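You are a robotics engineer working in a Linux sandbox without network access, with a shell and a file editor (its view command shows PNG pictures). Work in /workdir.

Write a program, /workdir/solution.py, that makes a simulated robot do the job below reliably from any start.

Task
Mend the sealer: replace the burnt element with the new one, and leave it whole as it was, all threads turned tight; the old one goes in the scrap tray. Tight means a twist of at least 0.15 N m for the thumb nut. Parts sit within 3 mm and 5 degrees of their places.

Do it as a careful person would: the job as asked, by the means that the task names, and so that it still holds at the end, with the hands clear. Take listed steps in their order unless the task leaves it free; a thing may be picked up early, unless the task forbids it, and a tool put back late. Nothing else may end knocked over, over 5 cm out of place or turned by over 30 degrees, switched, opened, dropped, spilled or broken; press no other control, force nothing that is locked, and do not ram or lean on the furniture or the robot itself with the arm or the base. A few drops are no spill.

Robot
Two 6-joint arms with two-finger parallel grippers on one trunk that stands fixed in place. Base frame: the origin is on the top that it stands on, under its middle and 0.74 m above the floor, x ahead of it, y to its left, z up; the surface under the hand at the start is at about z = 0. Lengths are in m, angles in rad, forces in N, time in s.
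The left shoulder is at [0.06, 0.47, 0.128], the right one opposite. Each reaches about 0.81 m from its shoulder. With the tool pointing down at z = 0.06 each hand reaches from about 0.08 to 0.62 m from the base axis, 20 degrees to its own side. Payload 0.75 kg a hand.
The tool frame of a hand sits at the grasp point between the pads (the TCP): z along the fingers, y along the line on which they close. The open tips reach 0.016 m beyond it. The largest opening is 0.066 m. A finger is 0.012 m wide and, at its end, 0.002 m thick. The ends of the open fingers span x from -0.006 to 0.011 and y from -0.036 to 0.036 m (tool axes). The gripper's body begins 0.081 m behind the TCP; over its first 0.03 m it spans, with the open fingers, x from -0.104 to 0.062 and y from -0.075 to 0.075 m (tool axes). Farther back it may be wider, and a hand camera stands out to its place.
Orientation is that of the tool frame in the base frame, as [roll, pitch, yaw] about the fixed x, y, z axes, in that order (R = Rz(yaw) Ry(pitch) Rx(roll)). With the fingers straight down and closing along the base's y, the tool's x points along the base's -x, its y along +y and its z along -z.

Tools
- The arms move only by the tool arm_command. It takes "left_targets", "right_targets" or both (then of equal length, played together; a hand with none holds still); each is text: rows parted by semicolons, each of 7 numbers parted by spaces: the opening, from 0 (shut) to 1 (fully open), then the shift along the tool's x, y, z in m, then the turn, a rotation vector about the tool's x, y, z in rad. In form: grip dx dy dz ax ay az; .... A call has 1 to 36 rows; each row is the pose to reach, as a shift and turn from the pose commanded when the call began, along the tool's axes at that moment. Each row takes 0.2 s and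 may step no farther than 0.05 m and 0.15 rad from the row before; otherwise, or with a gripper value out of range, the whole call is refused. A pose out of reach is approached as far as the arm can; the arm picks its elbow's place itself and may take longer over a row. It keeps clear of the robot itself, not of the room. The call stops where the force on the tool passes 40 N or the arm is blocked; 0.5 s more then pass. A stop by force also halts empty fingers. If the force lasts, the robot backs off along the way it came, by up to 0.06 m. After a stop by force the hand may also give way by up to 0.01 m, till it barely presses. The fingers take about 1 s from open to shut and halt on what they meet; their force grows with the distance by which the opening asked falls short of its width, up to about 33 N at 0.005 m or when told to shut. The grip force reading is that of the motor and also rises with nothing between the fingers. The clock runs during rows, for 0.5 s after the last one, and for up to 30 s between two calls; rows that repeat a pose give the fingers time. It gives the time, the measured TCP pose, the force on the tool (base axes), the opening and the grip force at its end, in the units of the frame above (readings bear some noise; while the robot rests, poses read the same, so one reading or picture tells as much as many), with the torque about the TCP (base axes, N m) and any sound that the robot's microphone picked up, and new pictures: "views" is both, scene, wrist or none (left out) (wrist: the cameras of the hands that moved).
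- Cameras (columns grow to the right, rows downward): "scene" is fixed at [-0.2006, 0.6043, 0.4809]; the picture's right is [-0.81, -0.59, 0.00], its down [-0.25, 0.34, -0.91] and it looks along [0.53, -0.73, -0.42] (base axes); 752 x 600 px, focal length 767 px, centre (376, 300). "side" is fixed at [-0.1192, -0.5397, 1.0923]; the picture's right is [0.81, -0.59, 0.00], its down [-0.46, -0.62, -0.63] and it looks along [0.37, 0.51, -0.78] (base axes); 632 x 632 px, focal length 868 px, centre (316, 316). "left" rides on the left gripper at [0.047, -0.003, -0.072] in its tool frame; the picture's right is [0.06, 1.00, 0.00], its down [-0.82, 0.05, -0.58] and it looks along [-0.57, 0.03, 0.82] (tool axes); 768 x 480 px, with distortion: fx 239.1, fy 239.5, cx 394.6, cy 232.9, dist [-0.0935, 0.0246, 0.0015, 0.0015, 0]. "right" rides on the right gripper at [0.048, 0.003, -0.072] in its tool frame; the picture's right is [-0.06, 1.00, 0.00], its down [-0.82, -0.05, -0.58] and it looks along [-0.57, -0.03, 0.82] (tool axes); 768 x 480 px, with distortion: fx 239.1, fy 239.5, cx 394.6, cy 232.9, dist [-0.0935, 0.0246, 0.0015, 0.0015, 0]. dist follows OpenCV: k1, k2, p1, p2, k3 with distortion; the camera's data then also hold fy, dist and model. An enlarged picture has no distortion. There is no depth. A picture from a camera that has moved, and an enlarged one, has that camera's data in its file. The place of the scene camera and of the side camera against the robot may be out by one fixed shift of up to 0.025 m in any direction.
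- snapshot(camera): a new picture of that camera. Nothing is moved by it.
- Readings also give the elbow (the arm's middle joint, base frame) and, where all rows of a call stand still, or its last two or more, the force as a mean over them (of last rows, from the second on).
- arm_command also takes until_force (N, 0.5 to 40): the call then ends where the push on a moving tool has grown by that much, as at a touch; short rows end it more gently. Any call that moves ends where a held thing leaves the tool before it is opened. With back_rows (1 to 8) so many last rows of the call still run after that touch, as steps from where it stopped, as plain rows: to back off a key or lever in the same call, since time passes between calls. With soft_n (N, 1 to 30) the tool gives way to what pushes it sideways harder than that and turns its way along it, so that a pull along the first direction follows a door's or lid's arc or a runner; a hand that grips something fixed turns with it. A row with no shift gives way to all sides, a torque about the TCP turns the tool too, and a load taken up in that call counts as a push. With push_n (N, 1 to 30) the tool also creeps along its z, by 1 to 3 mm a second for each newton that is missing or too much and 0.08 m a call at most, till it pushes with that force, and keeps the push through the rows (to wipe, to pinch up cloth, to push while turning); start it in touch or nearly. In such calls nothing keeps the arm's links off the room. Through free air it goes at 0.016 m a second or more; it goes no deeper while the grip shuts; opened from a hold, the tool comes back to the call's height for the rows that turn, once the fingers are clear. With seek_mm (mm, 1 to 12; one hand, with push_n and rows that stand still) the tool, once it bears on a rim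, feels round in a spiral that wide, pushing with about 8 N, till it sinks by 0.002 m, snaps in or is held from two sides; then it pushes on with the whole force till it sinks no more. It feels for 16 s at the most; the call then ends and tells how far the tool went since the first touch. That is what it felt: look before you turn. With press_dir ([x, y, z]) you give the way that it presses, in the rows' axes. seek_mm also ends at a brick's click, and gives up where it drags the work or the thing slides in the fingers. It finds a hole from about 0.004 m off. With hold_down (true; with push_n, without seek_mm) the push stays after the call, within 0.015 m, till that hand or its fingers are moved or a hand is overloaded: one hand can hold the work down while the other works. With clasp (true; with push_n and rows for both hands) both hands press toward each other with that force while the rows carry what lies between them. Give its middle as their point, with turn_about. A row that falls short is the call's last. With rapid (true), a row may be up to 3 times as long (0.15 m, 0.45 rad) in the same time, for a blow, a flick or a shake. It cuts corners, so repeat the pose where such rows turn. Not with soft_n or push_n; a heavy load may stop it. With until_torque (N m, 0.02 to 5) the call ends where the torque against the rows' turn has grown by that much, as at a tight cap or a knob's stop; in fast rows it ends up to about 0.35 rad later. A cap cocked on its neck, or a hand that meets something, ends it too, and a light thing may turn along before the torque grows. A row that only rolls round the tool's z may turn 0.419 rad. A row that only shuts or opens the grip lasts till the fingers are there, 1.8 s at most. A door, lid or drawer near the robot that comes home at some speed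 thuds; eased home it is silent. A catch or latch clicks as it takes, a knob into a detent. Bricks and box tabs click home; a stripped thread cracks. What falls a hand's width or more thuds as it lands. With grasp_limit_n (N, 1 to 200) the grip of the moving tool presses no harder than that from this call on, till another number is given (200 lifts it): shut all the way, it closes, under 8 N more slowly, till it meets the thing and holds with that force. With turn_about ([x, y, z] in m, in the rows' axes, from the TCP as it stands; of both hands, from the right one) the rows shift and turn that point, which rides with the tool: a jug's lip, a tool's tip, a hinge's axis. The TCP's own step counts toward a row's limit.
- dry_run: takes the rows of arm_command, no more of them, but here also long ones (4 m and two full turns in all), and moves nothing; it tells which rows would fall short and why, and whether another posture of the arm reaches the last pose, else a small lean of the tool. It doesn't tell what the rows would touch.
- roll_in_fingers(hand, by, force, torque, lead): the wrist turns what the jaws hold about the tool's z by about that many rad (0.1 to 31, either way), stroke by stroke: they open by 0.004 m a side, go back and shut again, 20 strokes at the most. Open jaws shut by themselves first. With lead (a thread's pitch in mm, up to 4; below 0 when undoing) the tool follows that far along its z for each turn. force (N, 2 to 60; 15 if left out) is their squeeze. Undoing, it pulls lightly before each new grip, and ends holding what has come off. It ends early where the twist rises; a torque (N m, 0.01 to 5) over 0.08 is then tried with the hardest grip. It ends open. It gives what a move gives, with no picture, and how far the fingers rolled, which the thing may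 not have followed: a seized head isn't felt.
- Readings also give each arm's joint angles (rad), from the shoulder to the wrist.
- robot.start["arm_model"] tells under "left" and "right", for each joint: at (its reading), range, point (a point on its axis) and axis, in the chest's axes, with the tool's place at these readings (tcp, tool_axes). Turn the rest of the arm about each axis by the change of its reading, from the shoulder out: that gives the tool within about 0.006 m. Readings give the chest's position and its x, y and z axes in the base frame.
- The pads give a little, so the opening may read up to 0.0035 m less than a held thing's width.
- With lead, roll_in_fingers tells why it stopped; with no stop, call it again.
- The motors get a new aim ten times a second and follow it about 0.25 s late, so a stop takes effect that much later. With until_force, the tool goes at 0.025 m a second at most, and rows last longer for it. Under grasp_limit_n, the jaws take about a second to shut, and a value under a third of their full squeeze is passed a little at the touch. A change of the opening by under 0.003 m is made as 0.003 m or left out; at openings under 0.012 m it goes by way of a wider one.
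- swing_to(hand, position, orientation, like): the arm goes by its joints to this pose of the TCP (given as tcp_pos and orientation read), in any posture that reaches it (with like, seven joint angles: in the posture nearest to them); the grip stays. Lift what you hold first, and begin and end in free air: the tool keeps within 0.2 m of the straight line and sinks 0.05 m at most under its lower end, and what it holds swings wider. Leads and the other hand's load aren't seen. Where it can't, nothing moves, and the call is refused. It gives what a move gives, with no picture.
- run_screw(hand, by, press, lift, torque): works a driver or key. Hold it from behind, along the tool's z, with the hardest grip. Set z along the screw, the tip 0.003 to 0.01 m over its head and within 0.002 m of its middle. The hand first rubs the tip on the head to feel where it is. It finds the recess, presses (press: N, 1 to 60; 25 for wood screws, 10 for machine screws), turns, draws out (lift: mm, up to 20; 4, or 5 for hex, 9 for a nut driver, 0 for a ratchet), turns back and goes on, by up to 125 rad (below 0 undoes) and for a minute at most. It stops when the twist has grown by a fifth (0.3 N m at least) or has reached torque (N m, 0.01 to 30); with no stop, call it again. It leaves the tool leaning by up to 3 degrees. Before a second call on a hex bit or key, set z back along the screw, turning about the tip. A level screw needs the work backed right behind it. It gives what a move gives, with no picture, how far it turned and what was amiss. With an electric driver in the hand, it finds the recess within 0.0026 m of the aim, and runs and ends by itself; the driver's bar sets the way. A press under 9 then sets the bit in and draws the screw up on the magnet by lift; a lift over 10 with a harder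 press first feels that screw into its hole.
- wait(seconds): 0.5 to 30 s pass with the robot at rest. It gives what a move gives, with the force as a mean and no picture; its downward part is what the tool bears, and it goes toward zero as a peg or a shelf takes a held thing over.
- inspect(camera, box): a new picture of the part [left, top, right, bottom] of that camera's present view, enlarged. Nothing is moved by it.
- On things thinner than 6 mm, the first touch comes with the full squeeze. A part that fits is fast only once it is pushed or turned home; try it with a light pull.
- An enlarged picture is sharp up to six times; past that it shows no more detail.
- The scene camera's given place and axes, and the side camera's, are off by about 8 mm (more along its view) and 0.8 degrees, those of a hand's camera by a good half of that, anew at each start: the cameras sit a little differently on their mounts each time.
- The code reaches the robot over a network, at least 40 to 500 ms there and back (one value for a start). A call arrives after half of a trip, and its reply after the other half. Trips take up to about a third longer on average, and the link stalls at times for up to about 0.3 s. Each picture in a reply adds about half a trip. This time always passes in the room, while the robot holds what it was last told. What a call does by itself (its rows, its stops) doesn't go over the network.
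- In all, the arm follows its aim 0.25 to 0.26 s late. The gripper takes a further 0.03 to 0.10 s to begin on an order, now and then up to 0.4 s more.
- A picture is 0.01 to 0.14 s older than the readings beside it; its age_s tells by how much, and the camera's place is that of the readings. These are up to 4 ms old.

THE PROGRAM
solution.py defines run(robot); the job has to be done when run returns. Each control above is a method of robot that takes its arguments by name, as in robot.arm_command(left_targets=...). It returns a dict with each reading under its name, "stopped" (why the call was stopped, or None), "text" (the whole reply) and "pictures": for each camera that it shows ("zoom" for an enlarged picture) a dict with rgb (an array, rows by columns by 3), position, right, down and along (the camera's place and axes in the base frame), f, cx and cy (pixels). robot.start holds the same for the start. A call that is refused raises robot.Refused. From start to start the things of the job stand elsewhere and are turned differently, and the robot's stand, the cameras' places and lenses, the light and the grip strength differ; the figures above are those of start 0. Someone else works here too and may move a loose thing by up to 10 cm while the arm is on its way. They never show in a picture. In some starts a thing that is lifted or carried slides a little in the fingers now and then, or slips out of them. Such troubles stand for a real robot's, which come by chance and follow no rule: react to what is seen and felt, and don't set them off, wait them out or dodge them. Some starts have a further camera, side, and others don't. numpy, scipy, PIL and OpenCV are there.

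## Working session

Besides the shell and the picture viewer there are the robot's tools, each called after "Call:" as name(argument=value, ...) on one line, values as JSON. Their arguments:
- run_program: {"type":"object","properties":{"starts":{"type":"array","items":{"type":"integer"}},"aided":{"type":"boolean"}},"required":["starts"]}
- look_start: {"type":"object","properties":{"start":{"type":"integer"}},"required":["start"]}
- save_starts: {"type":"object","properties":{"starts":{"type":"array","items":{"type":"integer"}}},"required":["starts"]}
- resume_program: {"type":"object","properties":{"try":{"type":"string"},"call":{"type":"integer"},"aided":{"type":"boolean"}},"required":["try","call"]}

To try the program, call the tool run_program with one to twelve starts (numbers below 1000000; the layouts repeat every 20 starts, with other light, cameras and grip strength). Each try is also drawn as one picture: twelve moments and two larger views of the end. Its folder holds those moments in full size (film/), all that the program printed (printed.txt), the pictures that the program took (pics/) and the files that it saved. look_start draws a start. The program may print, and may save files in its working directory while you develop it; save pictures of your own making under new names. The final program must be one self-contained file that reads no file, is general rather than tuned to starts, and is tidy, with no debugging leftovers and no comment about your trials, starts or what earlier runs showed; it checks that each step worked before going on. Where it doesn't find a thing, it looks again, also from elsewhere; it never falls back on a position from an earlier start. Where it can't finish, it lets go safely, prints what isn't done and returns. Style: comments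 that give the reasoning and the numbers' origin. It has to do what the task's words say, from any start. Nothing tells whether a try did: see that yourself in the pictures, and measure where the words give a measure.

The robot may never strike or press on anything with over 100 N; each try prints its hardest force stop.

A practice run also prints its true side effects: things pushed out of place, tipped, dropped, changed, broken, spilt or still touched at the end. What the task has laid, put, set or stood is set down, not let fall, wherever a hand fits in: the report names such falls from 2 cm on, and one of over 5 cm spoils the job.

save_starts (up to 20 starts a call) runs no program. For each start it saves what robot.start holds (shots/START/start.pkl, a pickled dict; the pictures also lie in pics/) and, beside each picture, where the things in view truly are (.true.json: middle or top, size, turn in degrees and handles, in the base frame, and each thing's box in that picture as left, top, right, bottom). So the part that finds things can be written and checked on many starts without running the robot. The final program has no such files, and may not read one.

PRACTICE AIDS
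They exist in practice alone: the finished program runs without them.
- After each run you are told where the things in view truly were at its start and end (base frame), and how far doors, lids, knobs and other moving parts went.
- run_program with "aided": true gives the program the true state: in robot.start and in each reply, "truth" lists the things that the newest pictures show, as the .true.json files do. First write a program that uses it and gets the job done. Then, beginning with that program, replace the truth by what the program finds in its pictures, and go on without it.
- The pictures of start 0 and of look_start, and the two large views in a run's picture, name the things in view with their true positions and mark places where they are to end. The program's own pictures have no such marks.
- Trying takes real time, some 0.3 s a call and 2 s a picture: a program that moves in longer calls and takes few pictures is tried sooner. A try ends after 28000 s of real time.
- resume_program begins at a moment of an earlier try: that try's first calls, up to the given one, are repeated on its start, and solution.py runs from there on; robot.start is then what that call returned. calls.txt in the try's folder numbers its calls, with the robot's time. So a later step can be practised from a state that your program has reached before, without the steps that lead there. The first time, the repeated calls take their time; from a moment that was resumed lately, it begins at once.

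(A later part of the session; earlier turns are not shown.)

```bash
cd /workdir; cat src/b_vision.py
```

```text
# ---------------------------------------------------------------------------------------------
# Pictures, and fitting the edges of a known shape to them
# ---------------------------------------------------------------------------------------------

class View:
    """One picture with its lens. `camera` is the camera's pose, at first as the robot gives it."""

    def __init__(self, picture):
        self.rgb = picture['rgb'].astype(np.float32)
        self.height, self.width = self.rgb.shape[:2]
        self.focal = np.array([picture['f'], picture.get('fy', picture['f'])])
        self.centre = np.array([picture['cx'], picture['cy']])
        self.dist = np.array(picture.get('dist', np.zeros(5)), float)
        self.camera = pose(picture['position'],
                           squared_up([picture['right'], picture['down'], picture['along']]))
        self.blocked = np.zeros((self.height, self.width), bool)
        self.close = False

    def project(self, points):
        """Pixels of points given in the camera's frame."""
        z = np.maximum(points[..., 2], 1e-4)
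        x, y = np.clip(points[..., 0] / z, -4, 4), np.clip(points[..., 1] / z, -4, 4)
        k1, k2, p1, p2, k3 = self.dist
        r = x * x + y * y
        gain = 1 + r * (k1 + r * (k2 + r * k3))
        return np.stack([x * gain + 2 * p1 * x * y + p2 * (r + 2 * x * x),
                         y * gain + p1 * (r + 2 * y * y) + 2 * p2 * x * y], -1) * self.focal + self.centre

    def pixels(self, points):
        return self.project(apply(inv(self.camera), points))

    def rays(self, pixels):
        """Lines of sight through pixels, along the axes of the frame that the camera stands in."""
        lens = np.array([[self.focal[0], 0, self.centre[0]], [0, self.focal[1], self.centre[1]], [0, 0, 1]])
        xy = cv2.undistortPointsIter(np.asarray(pixels, float).reshape(-1, 1, 2), lens, self.dist,
                                     None, None, (cv2.TERM_CRITERIA_COUNT, 20, 0))[:, 0]
        return np.c_[xy, np.ones(len(xy))] @ self.camera[:3, :3].T

    def on_level(self, pixels, height):
        rays, eye = self.rays(pixels), self.camera[:3, 3]
        return eye + rays * ((height - eye[2]) / np.minimum(rays[:, 2], -1e-3))[:, None]

    def clear(self, pixels, margin=4):
        """Which pixels lie in the picture and are not behind the fingers."""
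        u, v = np.moveaxis(np.round(pixels).astype(int), -1, 0)
        inside = (u >= margin) & (v >= margin) & (u < self.width - margin) & (v < self.height - margin)
        return inside & ~self.blocked[np.clip(v, 0, self.height - 1), np.clip(u, 0, self.width - 1)]

    def colours(self, pixels):
        grid = np.clip(pixels, -9, 9999).astype(np.float32)
        return cv2.remap(self.rgb, grid[..., 0], grid[..., 1], cv2.INTER_LINEAR, borderMode=cv2.BORDER_REPLICATE)


# An edge is known by a quality that is greater inside the shape than outside. All are ratios, so
# that the brightness of the light drops out; the constants keep dark pixels' grain in check.

def blue(rgb):
    return (rgb[..., 2] - rgb[..., 0]) / (rgb.sum(-1) + 25)


def warm(rgb):
    return -blue(rgb)


def light(rgb):
    return 0.3 * np.log(rgb.sum(-1) + 30)


def dark(rgb):
    return -light(rgb)


def behind(points, eye, low, high):
    """Which points the box from low to high hides from the eye."""
    sight = np.where(abs(points - eye) < 1e-9, 1e-9, points - eye)
    a, b = (np.array(low) - eye) / sight, (np.array(high) - eye) / sight
    enter, leave = np.minimum(a, b).max(1), np.maximum(a, b).min(1)
    return (enter < leave) & (enter < 0.999) & (leave > 0)


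class Edges:
    """Points along a shape's edges, each with the edge's direction, its outward side and its quality."""

    def __init__(self):
        self.points, self.along, self.outward = np.zeros((3, 0, 3))
        self.quality = np.zeros(0, object)
        self.names = np.zeros(0, object)  # DEV
        self.name = ''  # DEV

    def add(self, points, along, outward, quality):
        self.points = np.r_[self.points, points]
        self.along = np.r_[self.along, np.broadcast_to(along, points.shape)]
        self.outward = np.r_[self.outward, np.broadcast_to(outward, points.shape)]
        self.quality = np.r_[self.quality, np.full(len(points), quality, object)]
        self.names = np.r_[self.names, np.full(len(points), self.name, object)]  # DEV

    def keep(self, which):
        self.points, self.along = self.points[which], self.along[which]
        self.outward, self.quality = self.outward[which], self.quality[which]
        self.names = self.names[which]  # DEV
        return self

    def include(self, other, placed):
        self.add(apply(placed, other.points), other.along @ placed[:3, :3].T, other.outward @ placed[:3, :3].T, other.quality)
        self.names[len(self.names) - len(other.names):] = other.names  # DEV

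    def line(self, a, b, outward, quality, step=3 * MM):
        a, b = np.array(a, float), np.array(b, float)
        count = max(2, int(np.linalg.norm(b - a) / step))
        self.add(a + (b - a) * (np.arange(count)[:, None] + 0.5) / count, unit(b - a), outward, quality)

    def rectangle(self, low, high, height, quality, step=4 * MM):
        corners = np.array([[low[0], low[1], height], [high[0], low[1], height],
                            [high[0], high[1], height], [low[0], high[1], height]])
        for a, b in zip(corners, np.roll(corners, -1, 0)):
            self.name = self.name[:4] + ''.join('-.+'[int(c) + 1] for c in np.round(np.cross(unit(b - a), Z)))  # DEV
            self.line(a, b, np.cross(unit(b - a), Z), quality, min(step, np.linalg.norm(b - a) / 6))

    def circle(self, centre, radius, quality, count=16):
        angles = np.arange(count) * 2 * np.pi / count
        outward = np.c_[np.cos(angles), np.sin(angles), 0 * angles]
        self.add(np.array(centre) + radius * outward, np.cross(Z, outward), outward, quality)

    def outline(self, low, high, radius, eye, quality, step=4 * MM, foot=True):
        """The outline, seen from the eye, of a box whose edges are rounded by the radius."""
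        core = np.array([np.array(low) + radius, np.array(high) - radius])
        for axis, si, sj in itertools.product(range(3), (0, 1), (0, 1)):
            i, j = (axis + 1) % 3, (axis + 2) % 3
            corner = np.zeros(3)
            corner[[i, j]] = 2 * si - 1, 2 * sj - 1
            a = np.where(corner > 0, core[1], core[0])
            facing = corner * (eye - a) > radius
            if facing[i] == facing[j] or (corner[2] < 0 and not foot):
                continue
            sight = (eye - a) * abs(corner)
            sine = radius / np.linalg.norm(sight)
            normal = np.cross(np.eye(3)[axis], unit(sight))
            normal = normal * np.sign(normal @ corner) * np.sqrt(1 - sine ** 2) + unit(sight) * sine
            a = a + radius * normal
            self.name = self.name[:4] + ''.join('-.+'[int(c) + 1] for c in corner)  # DEV
            length = (core[1] - core[0]) * (1 - abs(corner))
            if length.max() > step:
                self.line(a, a + length, normal, quality, min(step, length.max() / 8))


def find_edges(view, edges, to_camera, reach):
    """Search up to `reach` pixels to both sides of each edge point for a step in its quality.
    Gives the pixels found, the edges' normals there, which points are in sight and which had a step."""
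    points = apply(to_camera, edges.points)
    pixels = view.project(points)
    along = unit(view.project(points + 1e-4 * edges.along @ to_camera[:3, :3].T) - pixels)
    outward = view.project(points + 1e-4 * edges.outward @ to_camera[:3, :3].T) - pixels
    normal = np.c_[along[:, 1], -along[:, 0]]
    normal *= np.sign((outward * normal).sum(1))[:, None]
    offsets = np.arange(-reach - 2, reach + 2.01, 0.5)
    probes = pixels[:, None] + offsets[None, :, None] * normal[:, None]
    rgb = sum(view.colours(probes + k * along[:, None]) for k in (-1, 0, 1)) / 3
    value = np.zeros(rgb.shape[:2], np.float32)
    for quality in set(edges.quality):
        value[edges.quality == quality] = quality(rgb[edges.quality == quality])
    step = gaussian_filter1d(value[:, :-8] - value[:, 8:], 1.0, axis=1)
    # Of two like steps the one nearer to the expected place wins.
    score = np.where(view.clear(probes[:, 4:-4]), step * (1 - 0.4 * (offsets[4:-4] / reach) ** 2), -1)
    best, rows = score.argmax(1), np.arange(len(points))
    # The ratios shift a blurred edge toward its darker side; the change of colour itself does not.
    window = best[:, None] + np.arange(9)
    near = rgb[rows[:, None], window]
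    change = np.maximum((np.diff(near, axis=1) * (near[:, -1:] - near[:, :1])).sum(-1), 0) ** 2 + 1e-9
    offset = (change * (offsets[window[:, :-1]] + 0.25)).sum(1) / change.sum(1)
    in_sight = view.clear(pixels) & (points[:, 2] > 0.02)
    return pixels + offset[:, None] * normal, normal, in_sight, in_sight & (score[rows, best] > 0.03)


class Fit:
    """The pose of a shape that lays its edges on those in the pictures.

    shape(eye) gives the edges to be seen from a point in the shape's frame. The pose starts at
    `start` and is drawn toward `expected` as the covariance `spread` (shift and turn along the
    shape's own axes) says. The search narrows from `reach` pixels of a plain picture to two.
    `share` is the part of the edge points in sight that lie on an edge, `count` their number."""

    def __init__(self, views, shape, expected, spread, reach=8, start=None):
        self.pose = expected if start is None else start
        stiffness = np.linalg.inv(spread)
        reaches = [reach]
        while reaches[-1] > 1.5:
            reaches.append(reaches[-1] * 0.65)
        for reach in reaches + reaches[-1:]:
            sightings = [self.sight(view, shape, reach) for view in views]
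            for tolerance in (1.2, 0.8, 0.5, 0.35):
                slope, error, limit = self.errors(sightings, tolerance)
                # Errors along one edge go together, so a point counts as if good to 1.5 pixels only.
                weight = np.maximum(0, 1 - (error / limit) ** 2) ** 2 / (1.5 + 0.2 * reach) ** 2
                information = slope.T @ (slope * weight[:, None]) + stiffness
                pull = slope.T @ (weight * error) + stiffness @ six(inv(self.pose) @ expected)
                self.pose = self.pose @ small(np.linalg.solve(information, pull))
        self.spread = np.linalg.inv(information)
        self.count = int((abs(error) < limit).sum())
        self.share = self.count / max(1, sum(s[-1] for s in sightings))
        self.dev = sightings, error, limit, self.seen  # DEV

    def sight(self, view, shape, reach):
        zoom = max(1.0, view.focal[0] / 239) if view.close else 1.0
        edges = shape(apply(inv(self.pose), view.camera[:3, 3]))
        if len(edges.points) == 0:
            return view, edges.points, np.zeros((0, 2)), np.zeros((0, 2)), 1, zoom, 0
        reach = int(np.ceil(max(2, reach * zoom)))
        found, normal, in_sight, stepped = find_edges(view, edges, inv(view.camera) @ self.pose, reach)
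        self.seen = getattr(self, 'seen', {}); self.seen[id(view)] = (edges, in_sight, stepped)  # DEV
        return view, edges.points[stepped], found[stepped], normal[stepped], reach, zoom, in_sight.sum()

    def errors(self, sightings, tolerance):
        slopes, errors, limits = [], [], []
        for view, points, found, normal, reach, zoom, _ in sightings:
            to_camera = inv(view.camera) @ self.pose
            placed = apply(to_camera, points)
            pixels = view.project(placed)
            shift = np.stack([((view.project(placed + 1e-6 * axis) - pixels) * normal).sum(1) / 1e-6
                              for axis in to_camera[:3, :3].T], 1)
            slopes.append(np.c_[shift, np.cross(points, shift)])
            errors.append(((found - pixels) * normal).sum(1))
            limits.append(np.full(len(points), max(1.2 * np.sqrt(zoom), reach * tolerance)))
        return np.concatenate(slopes), np.concatenate(errors), np.concatenate(limits)


def spread_of(shift, turn):
    """A covariance from standard deviations; each is one number or three."""
    return np.diag(np.r_[np.broadcast_to(shift, 3), np.broadcast_to(turn, 3)] ** 2)



def search(view, edges, expected, radius, swing, blur, hidden):
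    """The level poses at which an outline, laid at the expected height, best matches a picture.

    They lie within `radius` and `swing` of the expected pose and are good to about `blur`. Each edge point
    votes with the step in its quality across the edge; the votes are capped so that no one stark edge wins."""
    cell, span = blur / 1.5, np.linalg.norm(edges.points[:, :2], axis=1).max()
    n, rim = int(radius / cell), int((span + blur) / cell) + 2
    ticks = np.arange(-n - rim, n + rim + 1) * cell
    grid = expected[:3, 3] + ticks[:, None, None] * X + ticks[None, :, None] * Y
    pixels = view.pixels(grid)
    clear = view.clear(pixels) & ~hidden(grid.reshape(-1, 3)).reshape(grid.shape[:2])
    rgb = view.colours(pixels)
    values = {quality: np.where(clear, quality(rgb), np.nan).astype(np.float32) for quality in set(edges.quality)}
    edges.keep(slice(None, None, max(1, len(edges.points) // 70)))
    steps = int(swing * span / blur)
    best, best_yaw = np.full((2, 2 * n + 1, 2 * n + 1), -1.0)
    for yaw in yaw_of(expected) + np.linspace(-swing, swing, 2 * steps + 1) * (steps > 0):
        inner, outer = (np.round((edges.points + side * blur * edges.outward) @ rot(yaw * Z).T / cell).astype(int) + rim
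                        for side in (-1, 1))
        score = np.zeros(best.shape, np.float32)
        for quality, (i, j, _), (k, m, _) in zip(edges.quality, inner, outer):
            step = values[quality][i:i + 2 * n + 1, j:j + 2 * n + 1] - values[quality][k:k + 2 * n + 1, m:m + 2 * n + 1]
            score += np.where(step == step, np.clip(step, -0.08, 0.08), 0)
        best_yaw[score > best] = yaw
        best = np.maximum(best, score)
    poses = []
    for _ in range(4):
        i, j = np.unravel_index(best.argmax(), best.shape)
        poses.append(flat(grid[i + rim, j + rim], best_yaw[i, j]))
        best[max(0, i - 4):i + 5, max(0, j - 4):j + 5] = -1
    return poses
```

```bash
cd /workdir; cat src/c_shapes.py; cat src/d_hand.py
```

```text
# ---------------------------------------------------------------------------------------------
# The shapes, as measured in enlarged pictures. The sealer's frame lies on the table under the middle
# of the element: y runs along the element away from the hinge, the studs are toward -x. A loose
# part's frame lies in the middle of its top, with y along its length.
# ---------------------------------------------------------------------------------------------

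def box(x, y, z):
    """The low and the high corner, from three ranges in mm."""
    return np.array([x, y, z], float).T * MM


BODY = box((-54, 42), (-193, 143), (4, 58))
STUDS = np.array([[-34, -70, 0], [-34, 70, 0]]) * MM
STUD_TOP, PIN_TOP = 72 * MM, 71.3 * MM
ELEMENT = box((-7, 7), (-98, 98), (-9, 0))
ELEMENT_HOLES = np.array([[0, -88, 0], [0, 88, 0]]) * MM
CHANNEL = box((-12.4, 12.4), (-102, 102), (-19, 0))
FLANGE = box((-50, -12.4), (-102, 102), (-19, -16.5))
COVER_HOLES = STUDS + FLANGE[1, 2] * Z
NUT = box((-13, 13), (-13, 13), (-18, 0))
TRAY = box((-50, 50), (-125, 125), (-25, 0))
TRAY_FLOOR = 4 * MM

# In the tool's frame, for the finger on the +y side of shut jaws.
TIP = 16 * MM
TIP_CORNERS = np.array([[8.7, -0.3, 16], [-1.35, -0.3, 16], [8.7, 1.26, 16]]) * MM
FINGER_HULLS = [np.array(h) * MM for h in (
    [[8.7, 0, 16], [-1.4, 0, 16], [8.7, 1.6, 16], [15.6, 18, -20], [-28, 6.8, -60], [-28, 30, -60], [23, 30, -60]],
    [[16, 7, -27], [16, 30, -27], [22, 7, -60], [22, 50, -60], [20, 40, -39], [-28, 7, -60], [-28, 50, -60]])]


def finger_edges(gap):
    edges = Edges()
    for side in (-1, 1):
        mirror = np.array([1, side, 1])
        front, back, outer = TIP_CORNERS + gap / 2 * Y
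        for a, b, outward in ((front, back, [0, -1, 0.3]),
                              (outer, outer + np.array([4.87, 11.43, -25]) * MM, [0.3, 1, 0.3]),
                              (back, back + np.array([-8.88, 2.49, -25]) * MM, [-0.3, -1, 0])):
            edges.line(a * mirror, b * mirror, outward * mirror, dark, 0.7 * MM)
    return edges


def sealer_edges(eye):
    """The blue body, the steel rail under the element, and the studs."""
    edges = Edges()
    edges.name = 'body'  # DEV
    edges.outline(*BODY, 5 * MM, eye, blue, foot=False)
    edges.name = 'rail'  # DEV
    edges.rectangle((-5 * MM, -98 * MM), (5 * MM, 98 * MM), 64 * MM, warm, 6 * MM)
    for stud in STUDS:
        away = unit((stud - eye) * (X + Y))
        across = np.cross(Z, away)
        edges.name = 'stud'  # DEV
        for side in (across, -across):
            edges.line(stud + 2.9 * MM * side + 60 * MM * Z, stud + 2.9 * MM * side + 69 * MM * Z, side, warm, 1.5 * MM)
        # The tip is chamfered: from above its shoulder is the outline, from a slant its flat end.
        steep = np.linalg.norm((stud - eye)[:2]) < 0.45 * (eye[2] - STUD_TOP)
        radius, height = (2.9 * MM, STUD_TOP - 2 * MM) if steep else (2 * MM, STUD_TOP)
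        outward = np.array([rot(angle * Z) @ away for angle in np.linspace(-0.8, 0.8, 6)])
        edges.name = 'stip%d' % steep  # DEV
        edges.add(stud + radius * outward + height * Z, np.cross(Z, outward), outward, warm)
    return edges


def cover_edges(eye):
    """The orange strip on the channel, and the steel flange with its two holes."""
    edges = Edges()
    edges.name = 'cstr'  # DEV
    edges.outline(CHANNEL[0] * (X + Y) - 1.6 * MM * Z, CHANNEL[1], 0.5 * MM, eye, warm)
    low, high = FLANGE
    corners = np.array([[high[0], low[1]], low[:2], [low[0], high[1]], high[:2]])
    for a, b, outward in zip(corners, corners[1:], (-Y, -X, Y)):
        edges.name = 'cfl' + ''.join('-.+'[int(c) + 1] for c in outward)  # DEV
        edges.line([*a, high[2]], [*b, high[2]], outward, light, 4 * MM)
    edges.name = 'chole'  # DEV
    for hole in COVER_HOLES:
        edges.circle(hole, 4 * MM, dark)
    return edges.keep(~behind(edges.points, eye, CHANNEL[0] + MM, CHANNEL[1] - MM))


def element_edges(quality):
    """A bar with a darker ribbon along its top and a hole near each end."""
    def shape(eye):
        edges = Edges()
        edges.name = 'etop'  # DEV
        edges.rectangle(*ELEMENT, 0, quality)
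        edges.name = 'erib'  # DEV
        edges.rectangle((-1.5 * MM, -83 * MM), (1.5 * MM, 83 * MM), 0, dark, 6 * MM)
        edges.name = 'ehole'  # DEV
        for hole in ELEMENT_HOLES:
            edges.circle(hole, 2.75 * MM, dark)
        return edges
    return shape


def nut_edges(eye):
    """The top of a twelve-sided brass knob, and its dark bore."""
    edges = Edges()
    angles = np.arange(13) * np.pi / 6
    corners = NUT[1, 0] * np.c_[np.cos(angles), np.sin(angles), 0 * angles]
    for a, b in zip(corners, corners[1:]):
        edges.name = 'top%d' % ((eye - a) @ (a + b) > 0)  # DEV
        edges.line(a, b, unit(a + b), warm, 1.1 * MM)
    edges.name = 'bore'  # DEV
    edges.circle((0, 0, 0), 3.3 * MM, dark, 24)
    return edges


def tray_edges(eye):
    edges = Edges()
    edges.name = 'tray'  # DEV
    edges.outline(*TRAY, 3 * MM, eye, dark, 6 * MM, foot=False)
    return edges

# ---------------------------------------------------------------------------------------------
# An arm: its kinematics, what its readings are worth, and how to bring it somewhere exactly
# ---------------------------------------------------------------------------------------------

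JOINTS = [0, 1, 3, 4, 5, 6]  # of the seven listed, the third does not move
SHOULDER, ROLL = 1, 5
FULL_GAP = 66 * MM


class Chain:
    """An arm's kinematics in the base frame, from robot.start['arm_model']."""

    def __init__(self, start, side):
        model, chest = start['arm_model'][side], np.array(start['chest position'])
        self.zero = np.array(model['at'])[JOINTS]
        self.points = np.array(model['point'])[JOINTS] + chest
        self.axes = unit(np.array(model['axis'])[JOINTS])
        self.range = np.array(model['range'])[JOINTS]
        self.tool = pose(np.array(model['tcp']) + chest, squared_up(model['tool_axes']))

    def solve(self, q):
        """The tool's pose, and a point and the direction of each joint's axis."""
        t, points, axes = np.eye(4), [], []
        for point, axis, turn in zip(self.points, self.axes, rot(self.axes * (q - self.zero)[:, None])):
            points.append(apply(t, point))
            axes.append(t[:3, :3] @ axis)
            t = t @ pose(point - turn @ point, turn)
        return t @ self.tool, np.array(points), np.array(axes)

    def forward(self, q):
        return self.solve(q)[0]

    def jacobian(self, q, about=(0, 0, 0)):
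        tool, points, axes = self.solve(q)
        return np.r_[np.cross(axes, apply(tool, about) - points).T, axes.T]

    def inverse(self, goal, q):
        """The joint angles near q that give the pose, or None."""
        for _ in range(40):
            error = twist(self.forward(q), goal)
            if abs(error).max() < 1e-6:
                return q
            jacobian = self.jacobian(q)
            step = np.linalg.solve(jacobian.T @ jacobian + 1e-6 * np.eye(6), jacobian.T @ error)
            q = q + step * min(1, 0.4 / abs(step).max())
        return None

    def weight(self, q):
        """About what torque (N m) the arm's weight puts on each joint: 8 N at each link's middle."""
        tool, points, axes = self.solve(q)
        links = {1: points[1] + points[2], 2: points[2] + points[4], 4: points[4] + tool[:3, 3]}
        return np.array([sum(axes[j] @ np.cross(ends / 2 - points[j], -8 * Z)
                             for k, ends in links.items() if k >= j) for j in range(6)])


class Hand:
    """One arm with its gripper and camera. Poses given to it and by it are true poses in the sealer's frame.

    The readings are off by up to a centimetre and some degrees. A Kalman filter learns why from every
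    sight of the sealer; its state is the joints' offsets (6), their sag under weight (6), the error in the
    sealer's place (6), and the error in the camera's seat about the fingertips (6)."""

    # How far a joint is left from its command when it last moved up, and when it last moved down (rad).
    LAG = np.array([[-3, -8, -7, -8, -4, -3], [4, 26, 6, 1, 5, 5]]) * 1e-3
    SCATTER = np.array([1.5, 3, 2.5, 2, 2, 2.5]) * 1e-3

    def __init__(self, robot, side, sealer):
        self.robot, self.side = robot, side
        self.chain = Chain(robot.start, side)
        self.take(robot.start)
        self.commanded, self.opening = self.read, 1.0
        self.mount = inv(self.read) @ View(robot.start['pictures'][side]).camera
        self.from_base = inv(sealer)
        self.lag = self.LAG.copy()
        self.state = np.zeros(24)
        self.doubt = np.diag(np.r_[[0.035] * 6, 0, 0.004, 0.006, 0.01, 0.01, 0,
                                   0.02, 0.02, 0.002, 0.004, 0.004, 0.03, [0.0003] * 3, [0.01] * 3] ** 2)
        self.seen_at = self.q

    # -- what the arm knows of itself --

    def take(self, reply):
        self.reply = reply
        self.read = pose(reply[self.side + '_tcp_pos'],
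                         Rotation.from_euler('xyz', reply[self.side + '_orientation']).as_matrix())
        coarse = np.array(reply[self.side + '_joint angles'])[JOINTS]
        fine = self.chain.inverse(self.read, coarse)
        self.q = coarse if fine is None else fine
        self.gap = reply[self.side + '_finger_gap']
        self.force = np.array(reply[self.side + '_wrist_force'])
        self.twist = -reply[self.side + '_ft_torque'][2]

    def tool_at(self, q, state=None):
        state = self.state if state is None else state
        bent = q + state[:6] + state[6:12] * self.chain.weight(q)
        return small(state[12:18]) @ self.from_base @ self.chain.forward(bent)

    def seat(self, state=None):
        state = self.state if state is None else state
        return pose(TIP * Z) @ small(state[18:]) @ pose(-TIP * Z) @ self.mount

    @property
    def tool(self):
        return self.tool_at(self.q)

    @property
    def place(self):
        return self.tool[:3, 3]

    def joints_for(self, goal):
        """The joint readings at which the tool truly has this pose, or None if it is out of reach."""
        wanted = inv(small(self.state[12:18]) @ self.from_base) @ goal
        # Start from the usual posture, turned toward the goal, so that the elbow stays up.
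        seed = self.chain.zero.copy()
        tool, points, axes = self.chain.solve(seed)
        old, new = tool[:3, 3] - points[0], wanted[:3, 3] - points[0]
        seed[0] += axes[0, 2] * (np.arctan2(new[1], new[0]) - np.arctan2(old[1], old[0]))
        seed[ROLL] += axes[ROLL] @ twist(self.chain.forward(seed), wanted)[3:]
        bent = self.chain.inverse(wanted, seed)
        if bent is None:
            return None
        q = bent - self.state[:6]
        q = q - self.state[6:12] * self.chain.weight(q - self.state[6:12] * self.chain.weight(q))
        q[ROLL] = (q[ROLL] + np.pi) % (2 * np.pi) - np.pi
        return q if (q > self.chain.range[:, 0]).all() and (q < self.chain.range[:, 1]).all() else None

    def must_reach(self, goal):
        q = self.joints_for(goal)
        if q is None:
            raise Trouble(f'the {self.side} hand cannot reach where it has to go')
        return q

    # -- looking --

    def view(self, around=None, width=200):
        """A picture from the hand's camera: the whole, or `width` pixels of it round a point, enlarged."""
        if around is None:
            reply = self.reply if self.side in self.reply.get('pictures', {}) else self.robot.snapshot(camera=self.side)
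            picture = reply['pictures'][self.side]
            self.reply = {}
        else:
            whole = View(self.robot.start['pictures'][self.side])
            whole.camera = self.tool @ self.seat()
            half = np.array([width, width * whole.height / whole.width]) / 2
            middle = np.clip(whole.pixels(np.array(around)), half, np.array([whole.width, whole.height]) - half)
            box = [int(v) for v in np.r_[middle - half, middle + half]]
            picture = self.robot.inspect(camera=self.side, box=box)['pictures']['zoom']
        view = View(picture)
        view.close, view.camera = True, self.tool @ self.seat()
        blocked = np.zeros(view.blocked.shape, np.uint8)
        for hull, side in itertools.product(FINGER_HULLS, (-1, 1)):
            corners = view.project(apply(inv(self.seat()), (hull + self.gap / 2 * Y) * [1, side, 1]))
            cv2.fillConvexPoly(blocked, cv2.convexHull(corners.astype(np.int32)), 1)
        rim = int(view.focal[0] / 239 * 2 + 1) * 2 + 1
        view.blocked = cv2.dilate(blocked, np.ones((rim, rim), np.uint8)) > 0
        view.picture = picture  # DEV
        return view

    def find_fingers(self):
        """Find where the camera sits against the fingertips: it differs by millimetres at each start."""
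        view = self.view(apply(self.tool, [0, 0, 0.005]), 280)
        view.blocked[:] = False
        fit = Fit([view], lambda eye: finger_edges(self.gap), self.tool, spread_of(6 * MM, 0.005), 22)
        print('fingers', self.side, ps(inv(self.tool) @ fit.pose), '%.2f' % fit.share)  # DEV
        if fit.share > 0.85:
            self.mount = inv(fit.pose) @ view.camera
        return fit.share > 0.85

    def learn(self, view, shape):
        """Find the sealer in a view just taken, and learn from it where the hand truly is."""
        def camera(state):
            return self.tool_at(self.q, state) @ self.seat(state)

        # What the state leaves out grows with the way that the arm has come since its last look.
        drift = 0.001 + 0.004 * min(1, np.linalg.norm(self.q - self.seen_at))
        self.doubt[:6, :6] += np.diag(np.array([0.5, 0.5, 0.7, 1, 1, 1]) * drift) ** 2
        view.camera = camera(self.state)
        slope = np.stack([six(view.camera @ inv(camera(self.state + 1e-5 * e))) / 1e-5 for e in np.eye(24)], 1)
        spread = slope @ self.doubt @ slope.T
        reach = np.clip(3 * np.sqrt(np.trace(spread[:3, :3])) * 239 / view.camera[2, 3], 6, 30)
        fit = Fit([view], shape, np.eye(4), spread, reach)
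        old = self.place  # DEV
        good = fit.share > 0.5 and fit.count > 25
        if good:
            gain = self.doubt @ slope.T @ np.linalg.inv(spread)
            self.state = self.state + gain @ six(fit.pose)
            self.doubt = self.doubt - gain @ (spread - fit.spread) @ gain.T
            view.camera, self.seen_at = camera(self.state), self.q
        self.note = 'share %.2f n %d reach %.0f moved %s' % (fit.share, fit.count, reach, mm(self.place - old))  # DEV
        self.fit = fit  # DEV
        return good

    # -- moving --

    def send(self, poses, opening=None, **options):
        """Play commanded poses (as the robot reads them), a row each."""
        self.opening = self.opening if opening is None else opening
        while poses:
            rows = [np.round(six(inv(self.commanded) @ p), 6) for p in poses[:36]]
            text = '; '.join(' '.join(f'{v:.6f}' for v in (self.opening, *row)) for row in rows)
            poses = poses[36:]
            reply = self.robot.arm_command(**{self.side + '_targets': text}, **options)
            self.take(reply)
            self.commanded = self.commanded @ small(rows[-1])
            if reply['stopped']:
                print('STOP', reply['stopped'])  # DEV
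                self.commanded = self.read
                return False
        return True

    @property
    def command(self):
        """The commanded pose as joint angles."""
        q = self.chain.inverse(self.commanded, self.q)
        return self.q if q is None else q

    def path(self, a, b, step=30 * MM, turn=0.12):
        """Poses from one set of joint angles to another: the tool goes straight, the wrist turns as the joints do."""
        first, last = self.chain.forward(a), self.chain.forward(b)
        count = int(np.ceil(max(np.linalg.norm(last[:3, 3] - first[:3, 3]) / step,
                                np.linalg.norm((self.chain.jacobian(a) @ (b - a))[3:]) / turn,
                                np.linalg.norm((self.chain.jacobian(b) @ (b - a))[3:]) / turn, 1)))
        return [pose(first[:3, 3] * (1 - u) + last[:3, 3] * u, self.chain.forward(a * (1 - u) + b * u)[:3, :3])
                for u in np.arange(1, count + 1) / count]

    def ahead(self, q, start):
        """The command that leaves the joints at q when they come from start: beyond q by their friction."""
        way = np.clip((q - start) / 0.004, -1, 1)
        return q - self.lag.mean(0) + way * (self.lag[1] - self.lag[0]) / 2

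    def move(self, *goals, step=30 * MM, opening=None, **options):
        """Go in straight lines through true poses."""
        poses, command, q = [], self.command, self.q
        for goal in goals:
            start, q = q, self.must_reach(goal)
            # It is the end of the way that sets the side from which a joint arrives.
            before = self.chain.inverse(self.path(q, start, 10 * MM)[0], q)
            target = self.ahead(q, start if before is None else q + 3 * (before - q))
            poses += self.path(command, target, step)
            command = target
        return self.send(poses + poses[-1:], opening, **options)

    def grip(self, gap, **options):
        """Set the fingers to a gap while the joints rest in the middle of their friction."""
        return self.send([self.commanded], min(1.0, gap / FULL_GAP), **options)

    def settle(self, goal, tolerance, about=(0, 0, 0), tries=4):
        """Bring the tool to a pose within the tolerance (shift and turn of the point `about`, in the sealer's axes).

        A joint sticks until its command is several milliradians off and then jumps, so it cannot take a small step.
        The joints that help most back off and come in again, while the others stay stuck where they are."""
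        wanted = self.must_reach(goal)
        for _ in range(tries):
            q = self.q
            slope = np.kron(np.eye(2), self.from_base[:3, :3]) @ self.chain.jacobian(q, about) / np.array(tolerance)[:, None]
            error = slope @ (wanted - q)
            if np.linalg.norm(error) < 1:
                return True
            options = []
            for moving in itertools.product((False, True), repeat=6):
                if any(moving):
                    moving, change = np.array(moving), np.zeros(6)
                    change[moving] = np.linalg.lstsq(slope[:, moving], error, rcond=None)[0]
                    cost = np.sum((error - slope @ change) ** 2) + np.sum((slope * self.SCATTER * moving) ** 2)
                    options.append((cost, moving, change))
            _, moving, change = min(options, key=lambda option: option[0])
            way = np.where(change < 0, -1, 1) * moving
            run_up = np.maximum(0, 0.008 - abs(change)) * (abs(change) < 0.005)
            lag = np.where(way > 0, self.lag[0], self.lag[1])
            rest = q - self.lag.mean(0)
            away = np.where(moving & (run_up > 0), q - way * run_up - np.where(way > 0, self.lag[1], self.lag[0]), rest)
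            there = np.where(moving, q + change - lag, rest)
            between = np.where(moving, there - way * 0.004, rest)
            poses = self.path(self.command, away) + [self.chain.forward(away)] + self.path(away, between)
            self.send(poses + [self.chain.forward(there)] * 2)
            for joint in np.flatnonzero(moving):
                side = int(way[joint] < 0)
                self.lag[side, joint] += 0.5 * np.clip(self.q[joint] - there[joint] - self.lag[side, joint], -0.006, 0.006)
            print('  settle %.1f' % np.linalg.norm(error), mm(change), 'miss', mm(self.q - q - change), '-> %.1f' % np.linalg.norm(slope @ (wanted - self.q)))  # DEV
        return np.linalg.norm(slope @ (wanted - self.q)) < 1

    def roll(self, angle, rise=0.0, step=0.35, **options):
        """Turn the wrist alone to a joint angle."""
        command = self.command
        last = command.copy()
        last[ROLL] = angle
        count = max(1, int(np.ceil(abs(angle - command[ROLL]) / step)))
        return self.send([raised(self.chain.forward(command + (last - command) * u), rise * u)
                          for u in np.r_[np.arange(1, count + 1) / count, 1]], **options)
```

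```bash
cd /workdir; cat src/dev.py; for f in x0.py x1.py x2.py x3.py x4.py x5.py lab.py t8.py mont.py; do echo "## $f"; cat $f; done
```

```text
import pickle
np.set_printoptions(precision=4,suppress=True,linewidth=170)
LOG=[]
def keep(name,pic,d,**kw): LOG.append((name,pic,dict({k:v for k,v in d.items() if k not in ('pictures','text')},**kw)))
def dump(): pickle.dump(LOG,open('log.pkl','wb'))
def mm(v): return '['+' '.join('%.1f'%x for x in np.ravel(v)*1e3)+']'
def dg(v): return '['+' '.join('%.1f'%x for x in np.degrees(np.ravel(v)))+']'
def ps(t): return mm(t[:3,3])+dg(rotvec(t[:3,:3]))
def tl(t): return mm(t[:3,3])+dg(t[:2,2])
def overlay(fit,view,im=None,scale=1):
    if im is None: im=cv2.resize(view.rgb[:,:,::-1].astype(np.uint8),None,fx=scale,fy=scale,interpolation=cv2.INTER_CUBIC)
    sightings,error,limit,seen=fit.dev; k=0
    for s in sightings:
        n=len(s[1])
        if s[0] is view and id(view) in seen:
            edges,ins,st=seen[id(view)]; inl=np.zeros(len(ins),bool); inl[np.where(st)[0]]=(abs(error)<limit)[k:k+n]
            for p,o,i in zip(view.pixels(apply(fit.pose,edges.points)),ins,inl):
                if o: cv2.circle(im,tuple(((p+.5)*scale*8-4).astype(int)),8,(0,255,0) if i else (0,0,255),-1,cv2.LINE_AA,3)
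        k+=n
    return im
def residuals(fit):
    sightings,error,limit,seen=fit.dev; names=np.concatenate([seen[id(s[0])][0].names[seen[id(s[0])][2]] for s in sightings])
    return ' '.join('%s %.1f'%(k,np.median(error[names==k])) for k in sorted(set(names)))
class Counted:
    def __init__(s,r,n=0): s.r,s.n,s.start,s.Refused,s.truth=r,n,r.start,r.Refused,{t['name']:t for t in r.start.get('truth',[])}
    def __getattr__(s,k):
        f=getattr(s.r,k)
        def g(**kw):
            s.n+=1; d=f(**kw)
            s.truth.update({t['name']:t for t in d.get('truth',[]) or []}); s.last=d
            return d
        return g
def plain(o):
    if isinstance(o,Counted): return ('@robot',)
    if isinstance(o,(Fit,View)): return None
    if isinstance(o,dict): return {k:plain(v) for k,v in o.items()}
    if type(o) is list: return [plain(v) for v in o]
    if type(o).__module__==Counted.__module__ and hasattr(o,'__dict__') and not callable(o):
        if id(o) in SEEN: return ('@ref',id(o))
        SEEN.add(id(o)); return ('@obj',type(o).__name__,id(o),plain(o.__dict__))
    return o
def revive(o,robot,refs):
    if type(o) is tuple and o and type(o[0]) is str:
        if o[0]=='@robot': return robot
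        if o[0]=='@ref': return refs[o[1]]
        if o[0]=='@obj':
            c=globals()[o[1]]; x=refs[o[2]]=c.__new__(c); x.__dict__.update(revive(o[3],robot,refs)); return x
    if isinstance(o,dict): return {k:revive(v,robot,refs) for k,v in o.items()}
    if type(o) is list: return [revive(v,robot,refs) for v in o]
    return o
SEEN=set()
def save(name,robot,things):
    SEEN.clear(); st=dict(robot.start); 
    pickle.dump((robot.n,st,plain(things)),open('ck_%s.pkl'%name,'wb')); print('CHECKPOINT',name,'call',robot.n)
def load(path,robot):
    n,st,things=pickle.load(open(path,'rb')); r=Counted(robot,n); r.start=st
    return r,revive(things,r,{})
## x0.py
def look(h,name,cover=True,quiet=False):
    v=h.view(); h.learn(v,lambda e:sealer_edges(e,cover))
    if not quiet: print(name,h.note,tl(h.tool),'gap',h.gap)
    keep(name,v.picture,{},camera=v.camera,tool=h.tool,gap=h.gap,q=h.q,truth=dict(h.robot.truth)); return v
def zoom(h,name,at,w=140):
    v=h.view(at,w); keep(name,v.picture,{},camera=v.camera,tool=h.tool,gap=h.gap,q=h.q,truth=dict(h.robot.truth)); return v
def see_nut(h,top):
    v=zoom(h,'nut',top)
    fits=[Fit([v],nut_edges,flat(top,a*DEG),spread_of([1*MM,1*MM,2*MM],[.01,.01,.2]),5) for a in (0,10,20)]
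    f=max(fits,key=lambda f:f.share); print('   nut',ps(f.pose),'%.2f'%f.share,'in tool',mm(apply(inv(h.tool),f.pose[:3,3])),'gap',h.gap,[(k[-6:],mm(t['centre']),t['yaw'],t['tilt']) for k,t in h.robot.truth.items() if 'nut' in k]); return f.pose[:3,3]
def nudged(h,s=1*MM,t=.005): h.doubt[12:18,12:18]+=spread_of([s,s,0],[0,0,t])
tol=[.8*MM,.8*MM,2*MM,1.5*DEG,1.5*DEG,20*DEG]
def lift_roll(h,angle,rise,step=.14,**kw):
    q=h.q.copy(); goal=h.must_reach(raised(h.tool,rise)); goal[ROLL]=angle
    a=q-h.lag.mean(0); a[1]=q[1]-h.lag[1 if rise>0 else 0,1]
    b=h.ahead(goal,q); n=max(3,int(abs(angle-q[ROLL])/step)+1)
    ps_=[h.chain.forward(a+(b-a)*u) for u in np.r_[np.arange(n+1)/n,1]]
    ps_=[ps_[0]]+[p for i in range(1,len(ps_)) for p in [ps_[i]]]
    return h.send(ps_,**kw)
def outside(robot,S,at,name,w=200):
    for b in ('scene','side'):
        if b in robot.start['pictures']:
            v=View(robot.start['pictures'][b]); c=v.pixels(apply(S,at)); box=[int(x) for x in np.r_[c-[w/2,w/3],c+[w/2,w/3]]]
            keep(name,robot.inspect(camera=b,box=box)['pictures']['zoom'],{})
def tr(robot,*names):
    for k,t in robot.truth.items():
        if any(n in k for n in names) and 'tilt' in t: print('    truth',k,mm(t['centre']),t['yaw'],t['tilt'],mm(t['foot_top_z']))
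## x1.py
def look(h,name,cover=True):
    v=h.view(); h.learn(v,lambda e:sealer_edges(e,cover)); print(name,h.note,tl(h.tool),'gap',h.gap); keep(name,v.picture,{},camera=v.camera,tool=h.tool,gap=h.gap,q=h.q); return v
def zoom(h,name,at,w=140):
    v=h.view(at,w); keep(name,v.picture,{},camera=v.camera,tool=h.tool,gap=h.gap,q=h.q); return v
def see_nut(h,top):
    v=zoom(h,'nut',top)
    fits=[Fit([v],nut_edges,flat(top,a*DEG),spread_of([1*MM,1*MM,2*MM],[.01,.01,.2]),5) for a in (0,10,20)]
    f=max(fits,key=lambda f:f.share); print('   nut',ps(f.pose),'%.2f'%f.share,'in tool',mm(apply(inv(h.tool),f.pose[:3,3])),residuals(f)); return f.pose[:3,3]
def run(robot):
    th={t['name']:t for t in robot.start['truth']}
    c=np.array(th['element cover']['centre']); S=pose([c[0]+.019,c[1],0])
    R=Hand(robot,'right',S); L=Hand(robot,'left',S)
    L.move(downward([-.1,.32,.25]))
    R.move(downward([-.15,0,.18])); R.find_fingers()
    R.move(downward([-.03,0,.16])); look(R,'first')
    tol=[.8*MM,.8*MM,2*MM,1.5*DEG,1.5*DEG,5*DEG]
    try:
      for stud in STUDS:
        top=stud+.079*Z
        R.move(downward(top+.05*Z,-90*DEG),opening=.55); look(R,'above')
        R.move(downward(top+.024*Z,-90*DEG)); look(R,'above')
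        R.settle(downward(top+.024*Z,-90*DEG),tol); top=see_nut(R,top)
        R.move(downward(top+.008*Z,-90*DEG),step=4*MM)
        for k in range(12):
            R.settle(downward(top+.008*Z,-90*DEG),tol); look(R,'at')
            R.grip(0); q6=R.q[5]
            for a in (.05,.1,.2):
                if k==0: R.roll(q6-a); print('    twist',R.twist,R.q[5]-q6,-a)
            R.roll(-2.9,1*MM); look(R,'rolled'); top=see_nut(R,top)
            if k>2:
                z=R.place[2]; C=R.commanded; R.send([raised(C,h*MM) for h in (4,8,12,14,14)]); print('pull',mm(R.place[2]-z),R.force); top2=see_nut(R,top+(R.place[2]-z)*Z)
                if top2[2]-top[2]>3*MM: break
                R.send([C,C])
            R.grip(.031); R.roll(q6)
        R.move(raised(R.tool,.04),step=5*MM); look(R,'lifted'); see_nut(R,apply(R.tool,[0,0,.008]))
        R.move(downward([-.03,stud[1],.13])); look(R,'lifted'); zoom(R,'stud',stud+.065*Z)
        spot=np.array([-.09,stud[1]*2.1,0])
        R.move(downward(spot+.13*Z),downward(spot+.045*Z)); look(R,'low')
        R.move(downward(spot+.024*Z),step=4*MM); look(R,'set'); R.grip(.045); R.move(downward(spot+.13*Z))
    finally: dump()
## x2.py
def run(robot):
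    robot=Counted(robot); print(robot.truth)
    c=np.array(robot.truth['element cover']['centre']); S=pose([c[0]+.019,c[1],0])
    R=Hand(robot,'right',S); L=Hand(robot,'left',S)
    L.move(downward([-.1,.32,.25]))
    R.move(downward([-.15,0,.18])); R.find_fingers()
    R.move(downward([-.03,0,.16])); look(R,'first')
    try:
        stud=STUDS[0]; top=stud+.079*Z
        R.move(downward(top+.05*Z,-90*DEG),opening=31/66); look(R,'above')
        R.move(downward(top+.024*Z,-90*DEG)); look(R,'above')
        R.settle(downward(top+.024*Z,-90*DEG),tol); top=see_nut(R,top)
        R.move(downward(top+.008*Z,-90*DEG),step=4*MM)
        for k in range(6):
            R.settle(downward(top+.008*Z,-90*DEG),tol); look(R,'at')
            R.grip(0); q6=R.q[5]; print('gripped',R.gap,R.reply['right_grip_force'])
            save('g%d'%k,robot,[R,L,top])
            R.roll(-2.9); print('rolled',tl(R.tool),R.force); top=see_nut(R,top)
            R.grip(.031); R.roll(q6); top=see_nut(R,top)
    finally: dump()
## x3.py
def run(robot):
    robot,(R,L,top)=load('/workdir/runs/009_start3/ck_free.pkl',robot)
    try:
      for i,stud in enumerate(STUDS):
        if i:
            top=stud+.079*Z
            R.move(downward(top+.05*Z,-90*DEG),opening=31/66); look(R,'above')
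            R.move(downward(top+.024*Z,-90*DEG)); look(R,'above')
            R.settle(downward(top+.024*Z,-90*DEG),tol); top=see_nut(R,top)
            R.move(downward(top+.008*Z,-90*DEG),step=4*MM)
            for k in range(9):
                R.settle(downward(top+.008*Z,-90*DEG),tol,tries=2)
                R.grip(0); q6=R.q[5]
                if k==8: break
                R.roll(-2.9); R.grip(.031); R.roll(q6); top=see_nut(R,top)
        z=R.place[2]; lift_roll(R,1.0,14*MM); print('lifted',tl(R.tool),R.force); top=see_nut(R,top+(R.place[2]-z)*Z)
        R.move(raised(R.tool,.02)); look(R,'lifted'); see_nut(R,apply(R.tool,[0,0,.008]))
        for yaw in (-90,0,90):
            R.move(downward(stud+[0,0,.112]-rot(yaw*DEG*Z)@[.02,0,0],yaw*DEG)); look(R,'lifted'); zoom(R,'stud',stud+.068*Z)
        spot=np.array([-.11,stud[1]*2,0])
        R.move(downward(spot+.13*Z),downward(spot+.045*Z)); look(R,'low')
        R.move(downward(spot+.026*Z),step=4*MM); look(R,'set'); R.grip(.045); see_nut(R,spot+.018*Z); R.move(downward(spot+.13*Z))
        save('off%d'%i,robot,[R,L])
      for stud in STUDS:
        for yaw in (-90,0,90):
            R.move(downward(stud+[0,0,.1]-rot(yaw*DEG*Z)@[.01,0,0],yaw*DEG),opening=1); look(R,'bare'); zoom(R,'stud',stud+.066*Z)
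      for b in ('scene','side'):
        if b in robot.start['pictures']: keep(b,robot.snapshot(camera=b)['pictures'][b],{})
      save('bare',robot,[R,L])
    finally: dump()
## x4.py
def run(robot):
    robot,(R,L)=load('/workdir/runs/010_start3/ck_bare.pkl',robot); S=inv(R.from_base)
    try:
        g=downward([0,0,.085],90*DEG)
        R.move(raised(g,.03),opening=40/66); look(R,'above'); R.settle(raised(g,.03),tol)
        R.move(g,step=5*MM); R.settle(g,tol); look(R,'at'); R.grip(0); look(R,'gripped'); tr(robot,'cover')
        save('cover',robot,[R,L])
        for h in (5,10,15,30):
            R.move(raised(g,h*MM),step=3*MM); print(R.force); look(R,'up',False); tr(robot,'cover')
        outside(robot,S,[0,0,.08],'out')
        spot=np.array([-.11,0,0])
        R.move(raised(g,.05),downward(spot+.135*Z,90*DEG)); look(R,'aside',False)
        R.move(downward(spot+.04*Z,90*DEG)); look(R,'aside',False);R.move(downward(spot+.027*Z,90*DEG),step=3*MM); look(R,'down',False); tr(robot,'cover')
        R.grip(.04); look(R,'down',False); tr(robot,'cover'); R.move(downward(spot+.135*Z,90*DEG))
        save('open',robot,[R,L])
        for yaw,at in ((90,[0,-.05]),(90,[0,.04]),(0,[-.03,.08]),(0,[-.03,-.08]),(-90,[0,-.04])):
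            R.move(downward([*at,.12],yaw*DEG),opening=1); look(R,'bare',False); zoom(R,'end',[0,np.sign(at[1])*.088,.07],200)
        R.move(downward([-.1,-.1,.2])); outside(robot,S,[0,0,.06],'out');outside(robot,S,[-.1,0,.01],'out')
    finally: dump()
## x5.py
def run(robot):
    robot,(R,L)=load('/workdir/runs/011_start3/ck_open.pkl',robot); S=inv(R.from_base)
    try:
        R.move(downward([-.1,-.1,.2],90*DEG),downward([-.13,-.22,.2]),opening=1)
        L.move(downward([-.13,.2,.18])); L.find_fingers()
        L.move(downward([-.02,.1,.17],-90*DEG)); look(L,'first',False)
        g=downward([0,.025,.0815],-90*DEG)
        L.move(raised(g,.04),opening=30/66); look(L,'above',False); L.move(raised(g,.02)); look(L,'above',False); L.settle(raised(g,.02),tol,tries=2)
        L.move(g,step=5*MM); L.settle(g,tol,tries=2); look(L,'at',False); L.grip(0); look(L,'gripped',False); tr(robot,'burnt')
        save('burnt',robot,[R,L])
        for h in (5,10,30):
            L.move(raised(g,h*MM),step=3*MM); print(L.force); look(L,'up',False); tr(robot,'burnt')
        outside(robot,S,[0,0,.08],'out')
        spot=np.array([.005,.24,0])
        L.move(raised(g,.05),downward([0,.2,.135],-90*DEG),downward(spot+.135*Z,-180*DEG)); look(L,'aside',False)
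        L.move(downward(spot+.04*Z,-180*DEG)); look(L,'aside',False);L.move(downward(spot+.022*Z,-180*DEG),step=3*MM); look(L,'down',False); tr(robot,'burnt')
        L.grip(.03); look(L,'down',False); tr(robot,'burnt'); L.move(downward(spot+.135*Z,-180*DEG)); look(L,'left',False)
        L.move(downward([-.1,.32,.25]),opening=1)
        save('empty',robot,[R,L])
        for yaw,at in ((90,[0,-.075]),(90,[0,.06]),(0,[-.03,.08]),(0,[-.03,-.08]),(-90,[0,-.04])):
            R.move(downward([*at,.10],yaw*DEG),opening=1); look(R,'bare',False); zoom(R,'end',[0,np.sign(at[1])*.088,.066],130)
        R.move(downward([-.1,-.1,.2])); outside(robot,S,[0,0.088,.06],'out',100)
    finally: dump()
## lab.py
import pickle,cv2,numpy as np,glob
exec(open('/workdir/src/a_geom.py').read()); exec(open('/workdir/src/dev.py').read())
for f in ('b_vision','c_shapes','d_hand'): exec(open('/workdir/src/%s.py'%f).read())
from mont import mont
def log(run): return pickle.load(open(glob.glob('/workdir/runs/%03d_*/log.pkl'%run)[0],'rb'))
def viewof(e):
    v=View(e[1]); v.camera=e[2]['camera']; v.close=True; return v
def ortho(v,c,z,half=(12,12),res=20):
    xs=np.arange(-half[0]*res,half[0]*res)/res*MM; ys=np.arange(-half[1]*res,half[1]*res)/res*MM
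    g=np.stack(list(np.meshgrid(c[0]+xs,c[1]-ys))+[np.full((len(ys),len(xs)),z)],-1)
    im=np.clip(v.colours(v.pixels(g))*1.5,0,255)[:,:,::-1].astype(np.uint8).copy()
    for k in range(-half[0],half[0]+1): cv2.line(im,((k+half[0])*res,0),((k+half[0])*res,14 if k%5==0 else 7),(0,255,255)); 
    for k in range(-half[1],half[1]+1): cv2.line(im,(0,(k+half[1])*res),(14 if k%5==0 else 7,(k+half[1])*res),(0,255,255))
    cv2.drawMarker(im,(half[0]*res,half[1]*res),(0,255,0),0,10)
    return im
## t8.py
from lab import *
import time
A=log(12); B=log(11); C=log(10); D=log(8)
def blockfingers(v,e):
    seat=inv(e[2]['tool'])@v.camera; blocked=np.zeros(v.blocked.shape,np.uint8)
    for hull, side in itertools.product(FINGER_HULLS, (-1, 1)):
        corners = v.project(apply(inv(seat), (hull + e[2]['gap'] / 2 * Y) * [1, side, 1]))
        cv2.fillConvexPoly(blocked, cv2.convexHull(corners.astype(np.int32)), 1)
    rim = int(v.focal[0] / 239 * 2 + 1) * 2 + 1
    v.blocked = cv2.dilate(blocked, np.ones((rim, rim), np.uint8)) > 0; return v
def V(e): return blockfingers(viewof(e),e)
def hid(shape,P,boxes):
    def f(eye):
        e=shape(eye)
        for Q,b in boxes:
            t=inv(Q)@P; e.keep(~behind(apply(t,e.points),apply(t,eye),b[0]-MM,b[1]+MM))
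        return e
    return f
I=np.eye(4); CV=flat([0,0,.077]); EL=flat([0,0,.073]); ims=[]
def go(e,shape,P,boxes=[],sp=spread_of(2*MM,.02),reach=8):
    v=V(e); t=time.time(); f=Fit([v],hid(shape,P,boxes),P,sp,reach)
    print(e[0],ps(inv(P)@f.pose),'%.2f %d %.2fs'%(f.share,f.count,time.time()-t),residuals(f)); ims.append(overlay(f,v)); return f
if __name__=='__main__':
    for i in (15,17,19): go(A[i],sealer_edges,I)
    for i in (13,15,17,19): go(B[i],sealer_edges,I,[(EL,ELEMENT)])
    for i in (13,15,17): go(B[i],element_edges(warm),EL)
    go(A[4],element_edges(warm),EL)
    for e in (B[0],B[2],C[35],C[37],D[0]): go(e,cover_edges,CV)
    go(B[13],cover_edges,flat([-.108,-.001,.019]))
    go(B[17],element_edges(light),flat([.111,.05,.025],-5*DEG))
    go(B[15],element_edges(light),flat([.111,.05,.025],-5*DEG))
    go(A[14],tray_edges,flat([.03,.24,.025],90*DEG))
    mont(ims,'my/m.png',4,500)
## mont.py
import sys,pickle,cv2,numpy as np,glob
def mont(ims,out,cols=3,w=660):
    ims=[cv2.resize(i,(w,int(w*i.shape[0]/i.shape[1])),interpolation=cv2.INTER_AREA) for i in ims]
    h=max(i.shape[0] for i in ims)
    ims=[np.vstack([i,np.zeros((h-i.shape[0],w,3),np.uint8)]) for i in ims]
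    while len(ims)%cols: ims.append(np.zeros_like(ims[0]))
    cv2.imwrite(out,np.vstack([np.hstack(ims[i:i+cols]) for i in range(0,len(ims),cols)]))
if __name__=='__main__':
    run=sorted(glob.glob('runs/*'))[-1] if sys.argv[1]=='-' else sys.argv[1]
    L=pickle.load(open(run+'/log.pkl','rb'))
    sel=sys.argv[3:] 
    ims=[]
    for i,(n,p,d) in enumerate(L):
        if p is None or sel and n not in sel and str(i) not in sel: continue
        im=p['rgb'][:,:,::-1].copy(); cv2.putText(im,'%d %s'%(i,n),(5,25),0,0.8,(0,255,255),2); ims.append(im)
    mont(ims,'my/m.png',int(sys.argv[2]),min(768,1600//int(sys.argv[2])))
```

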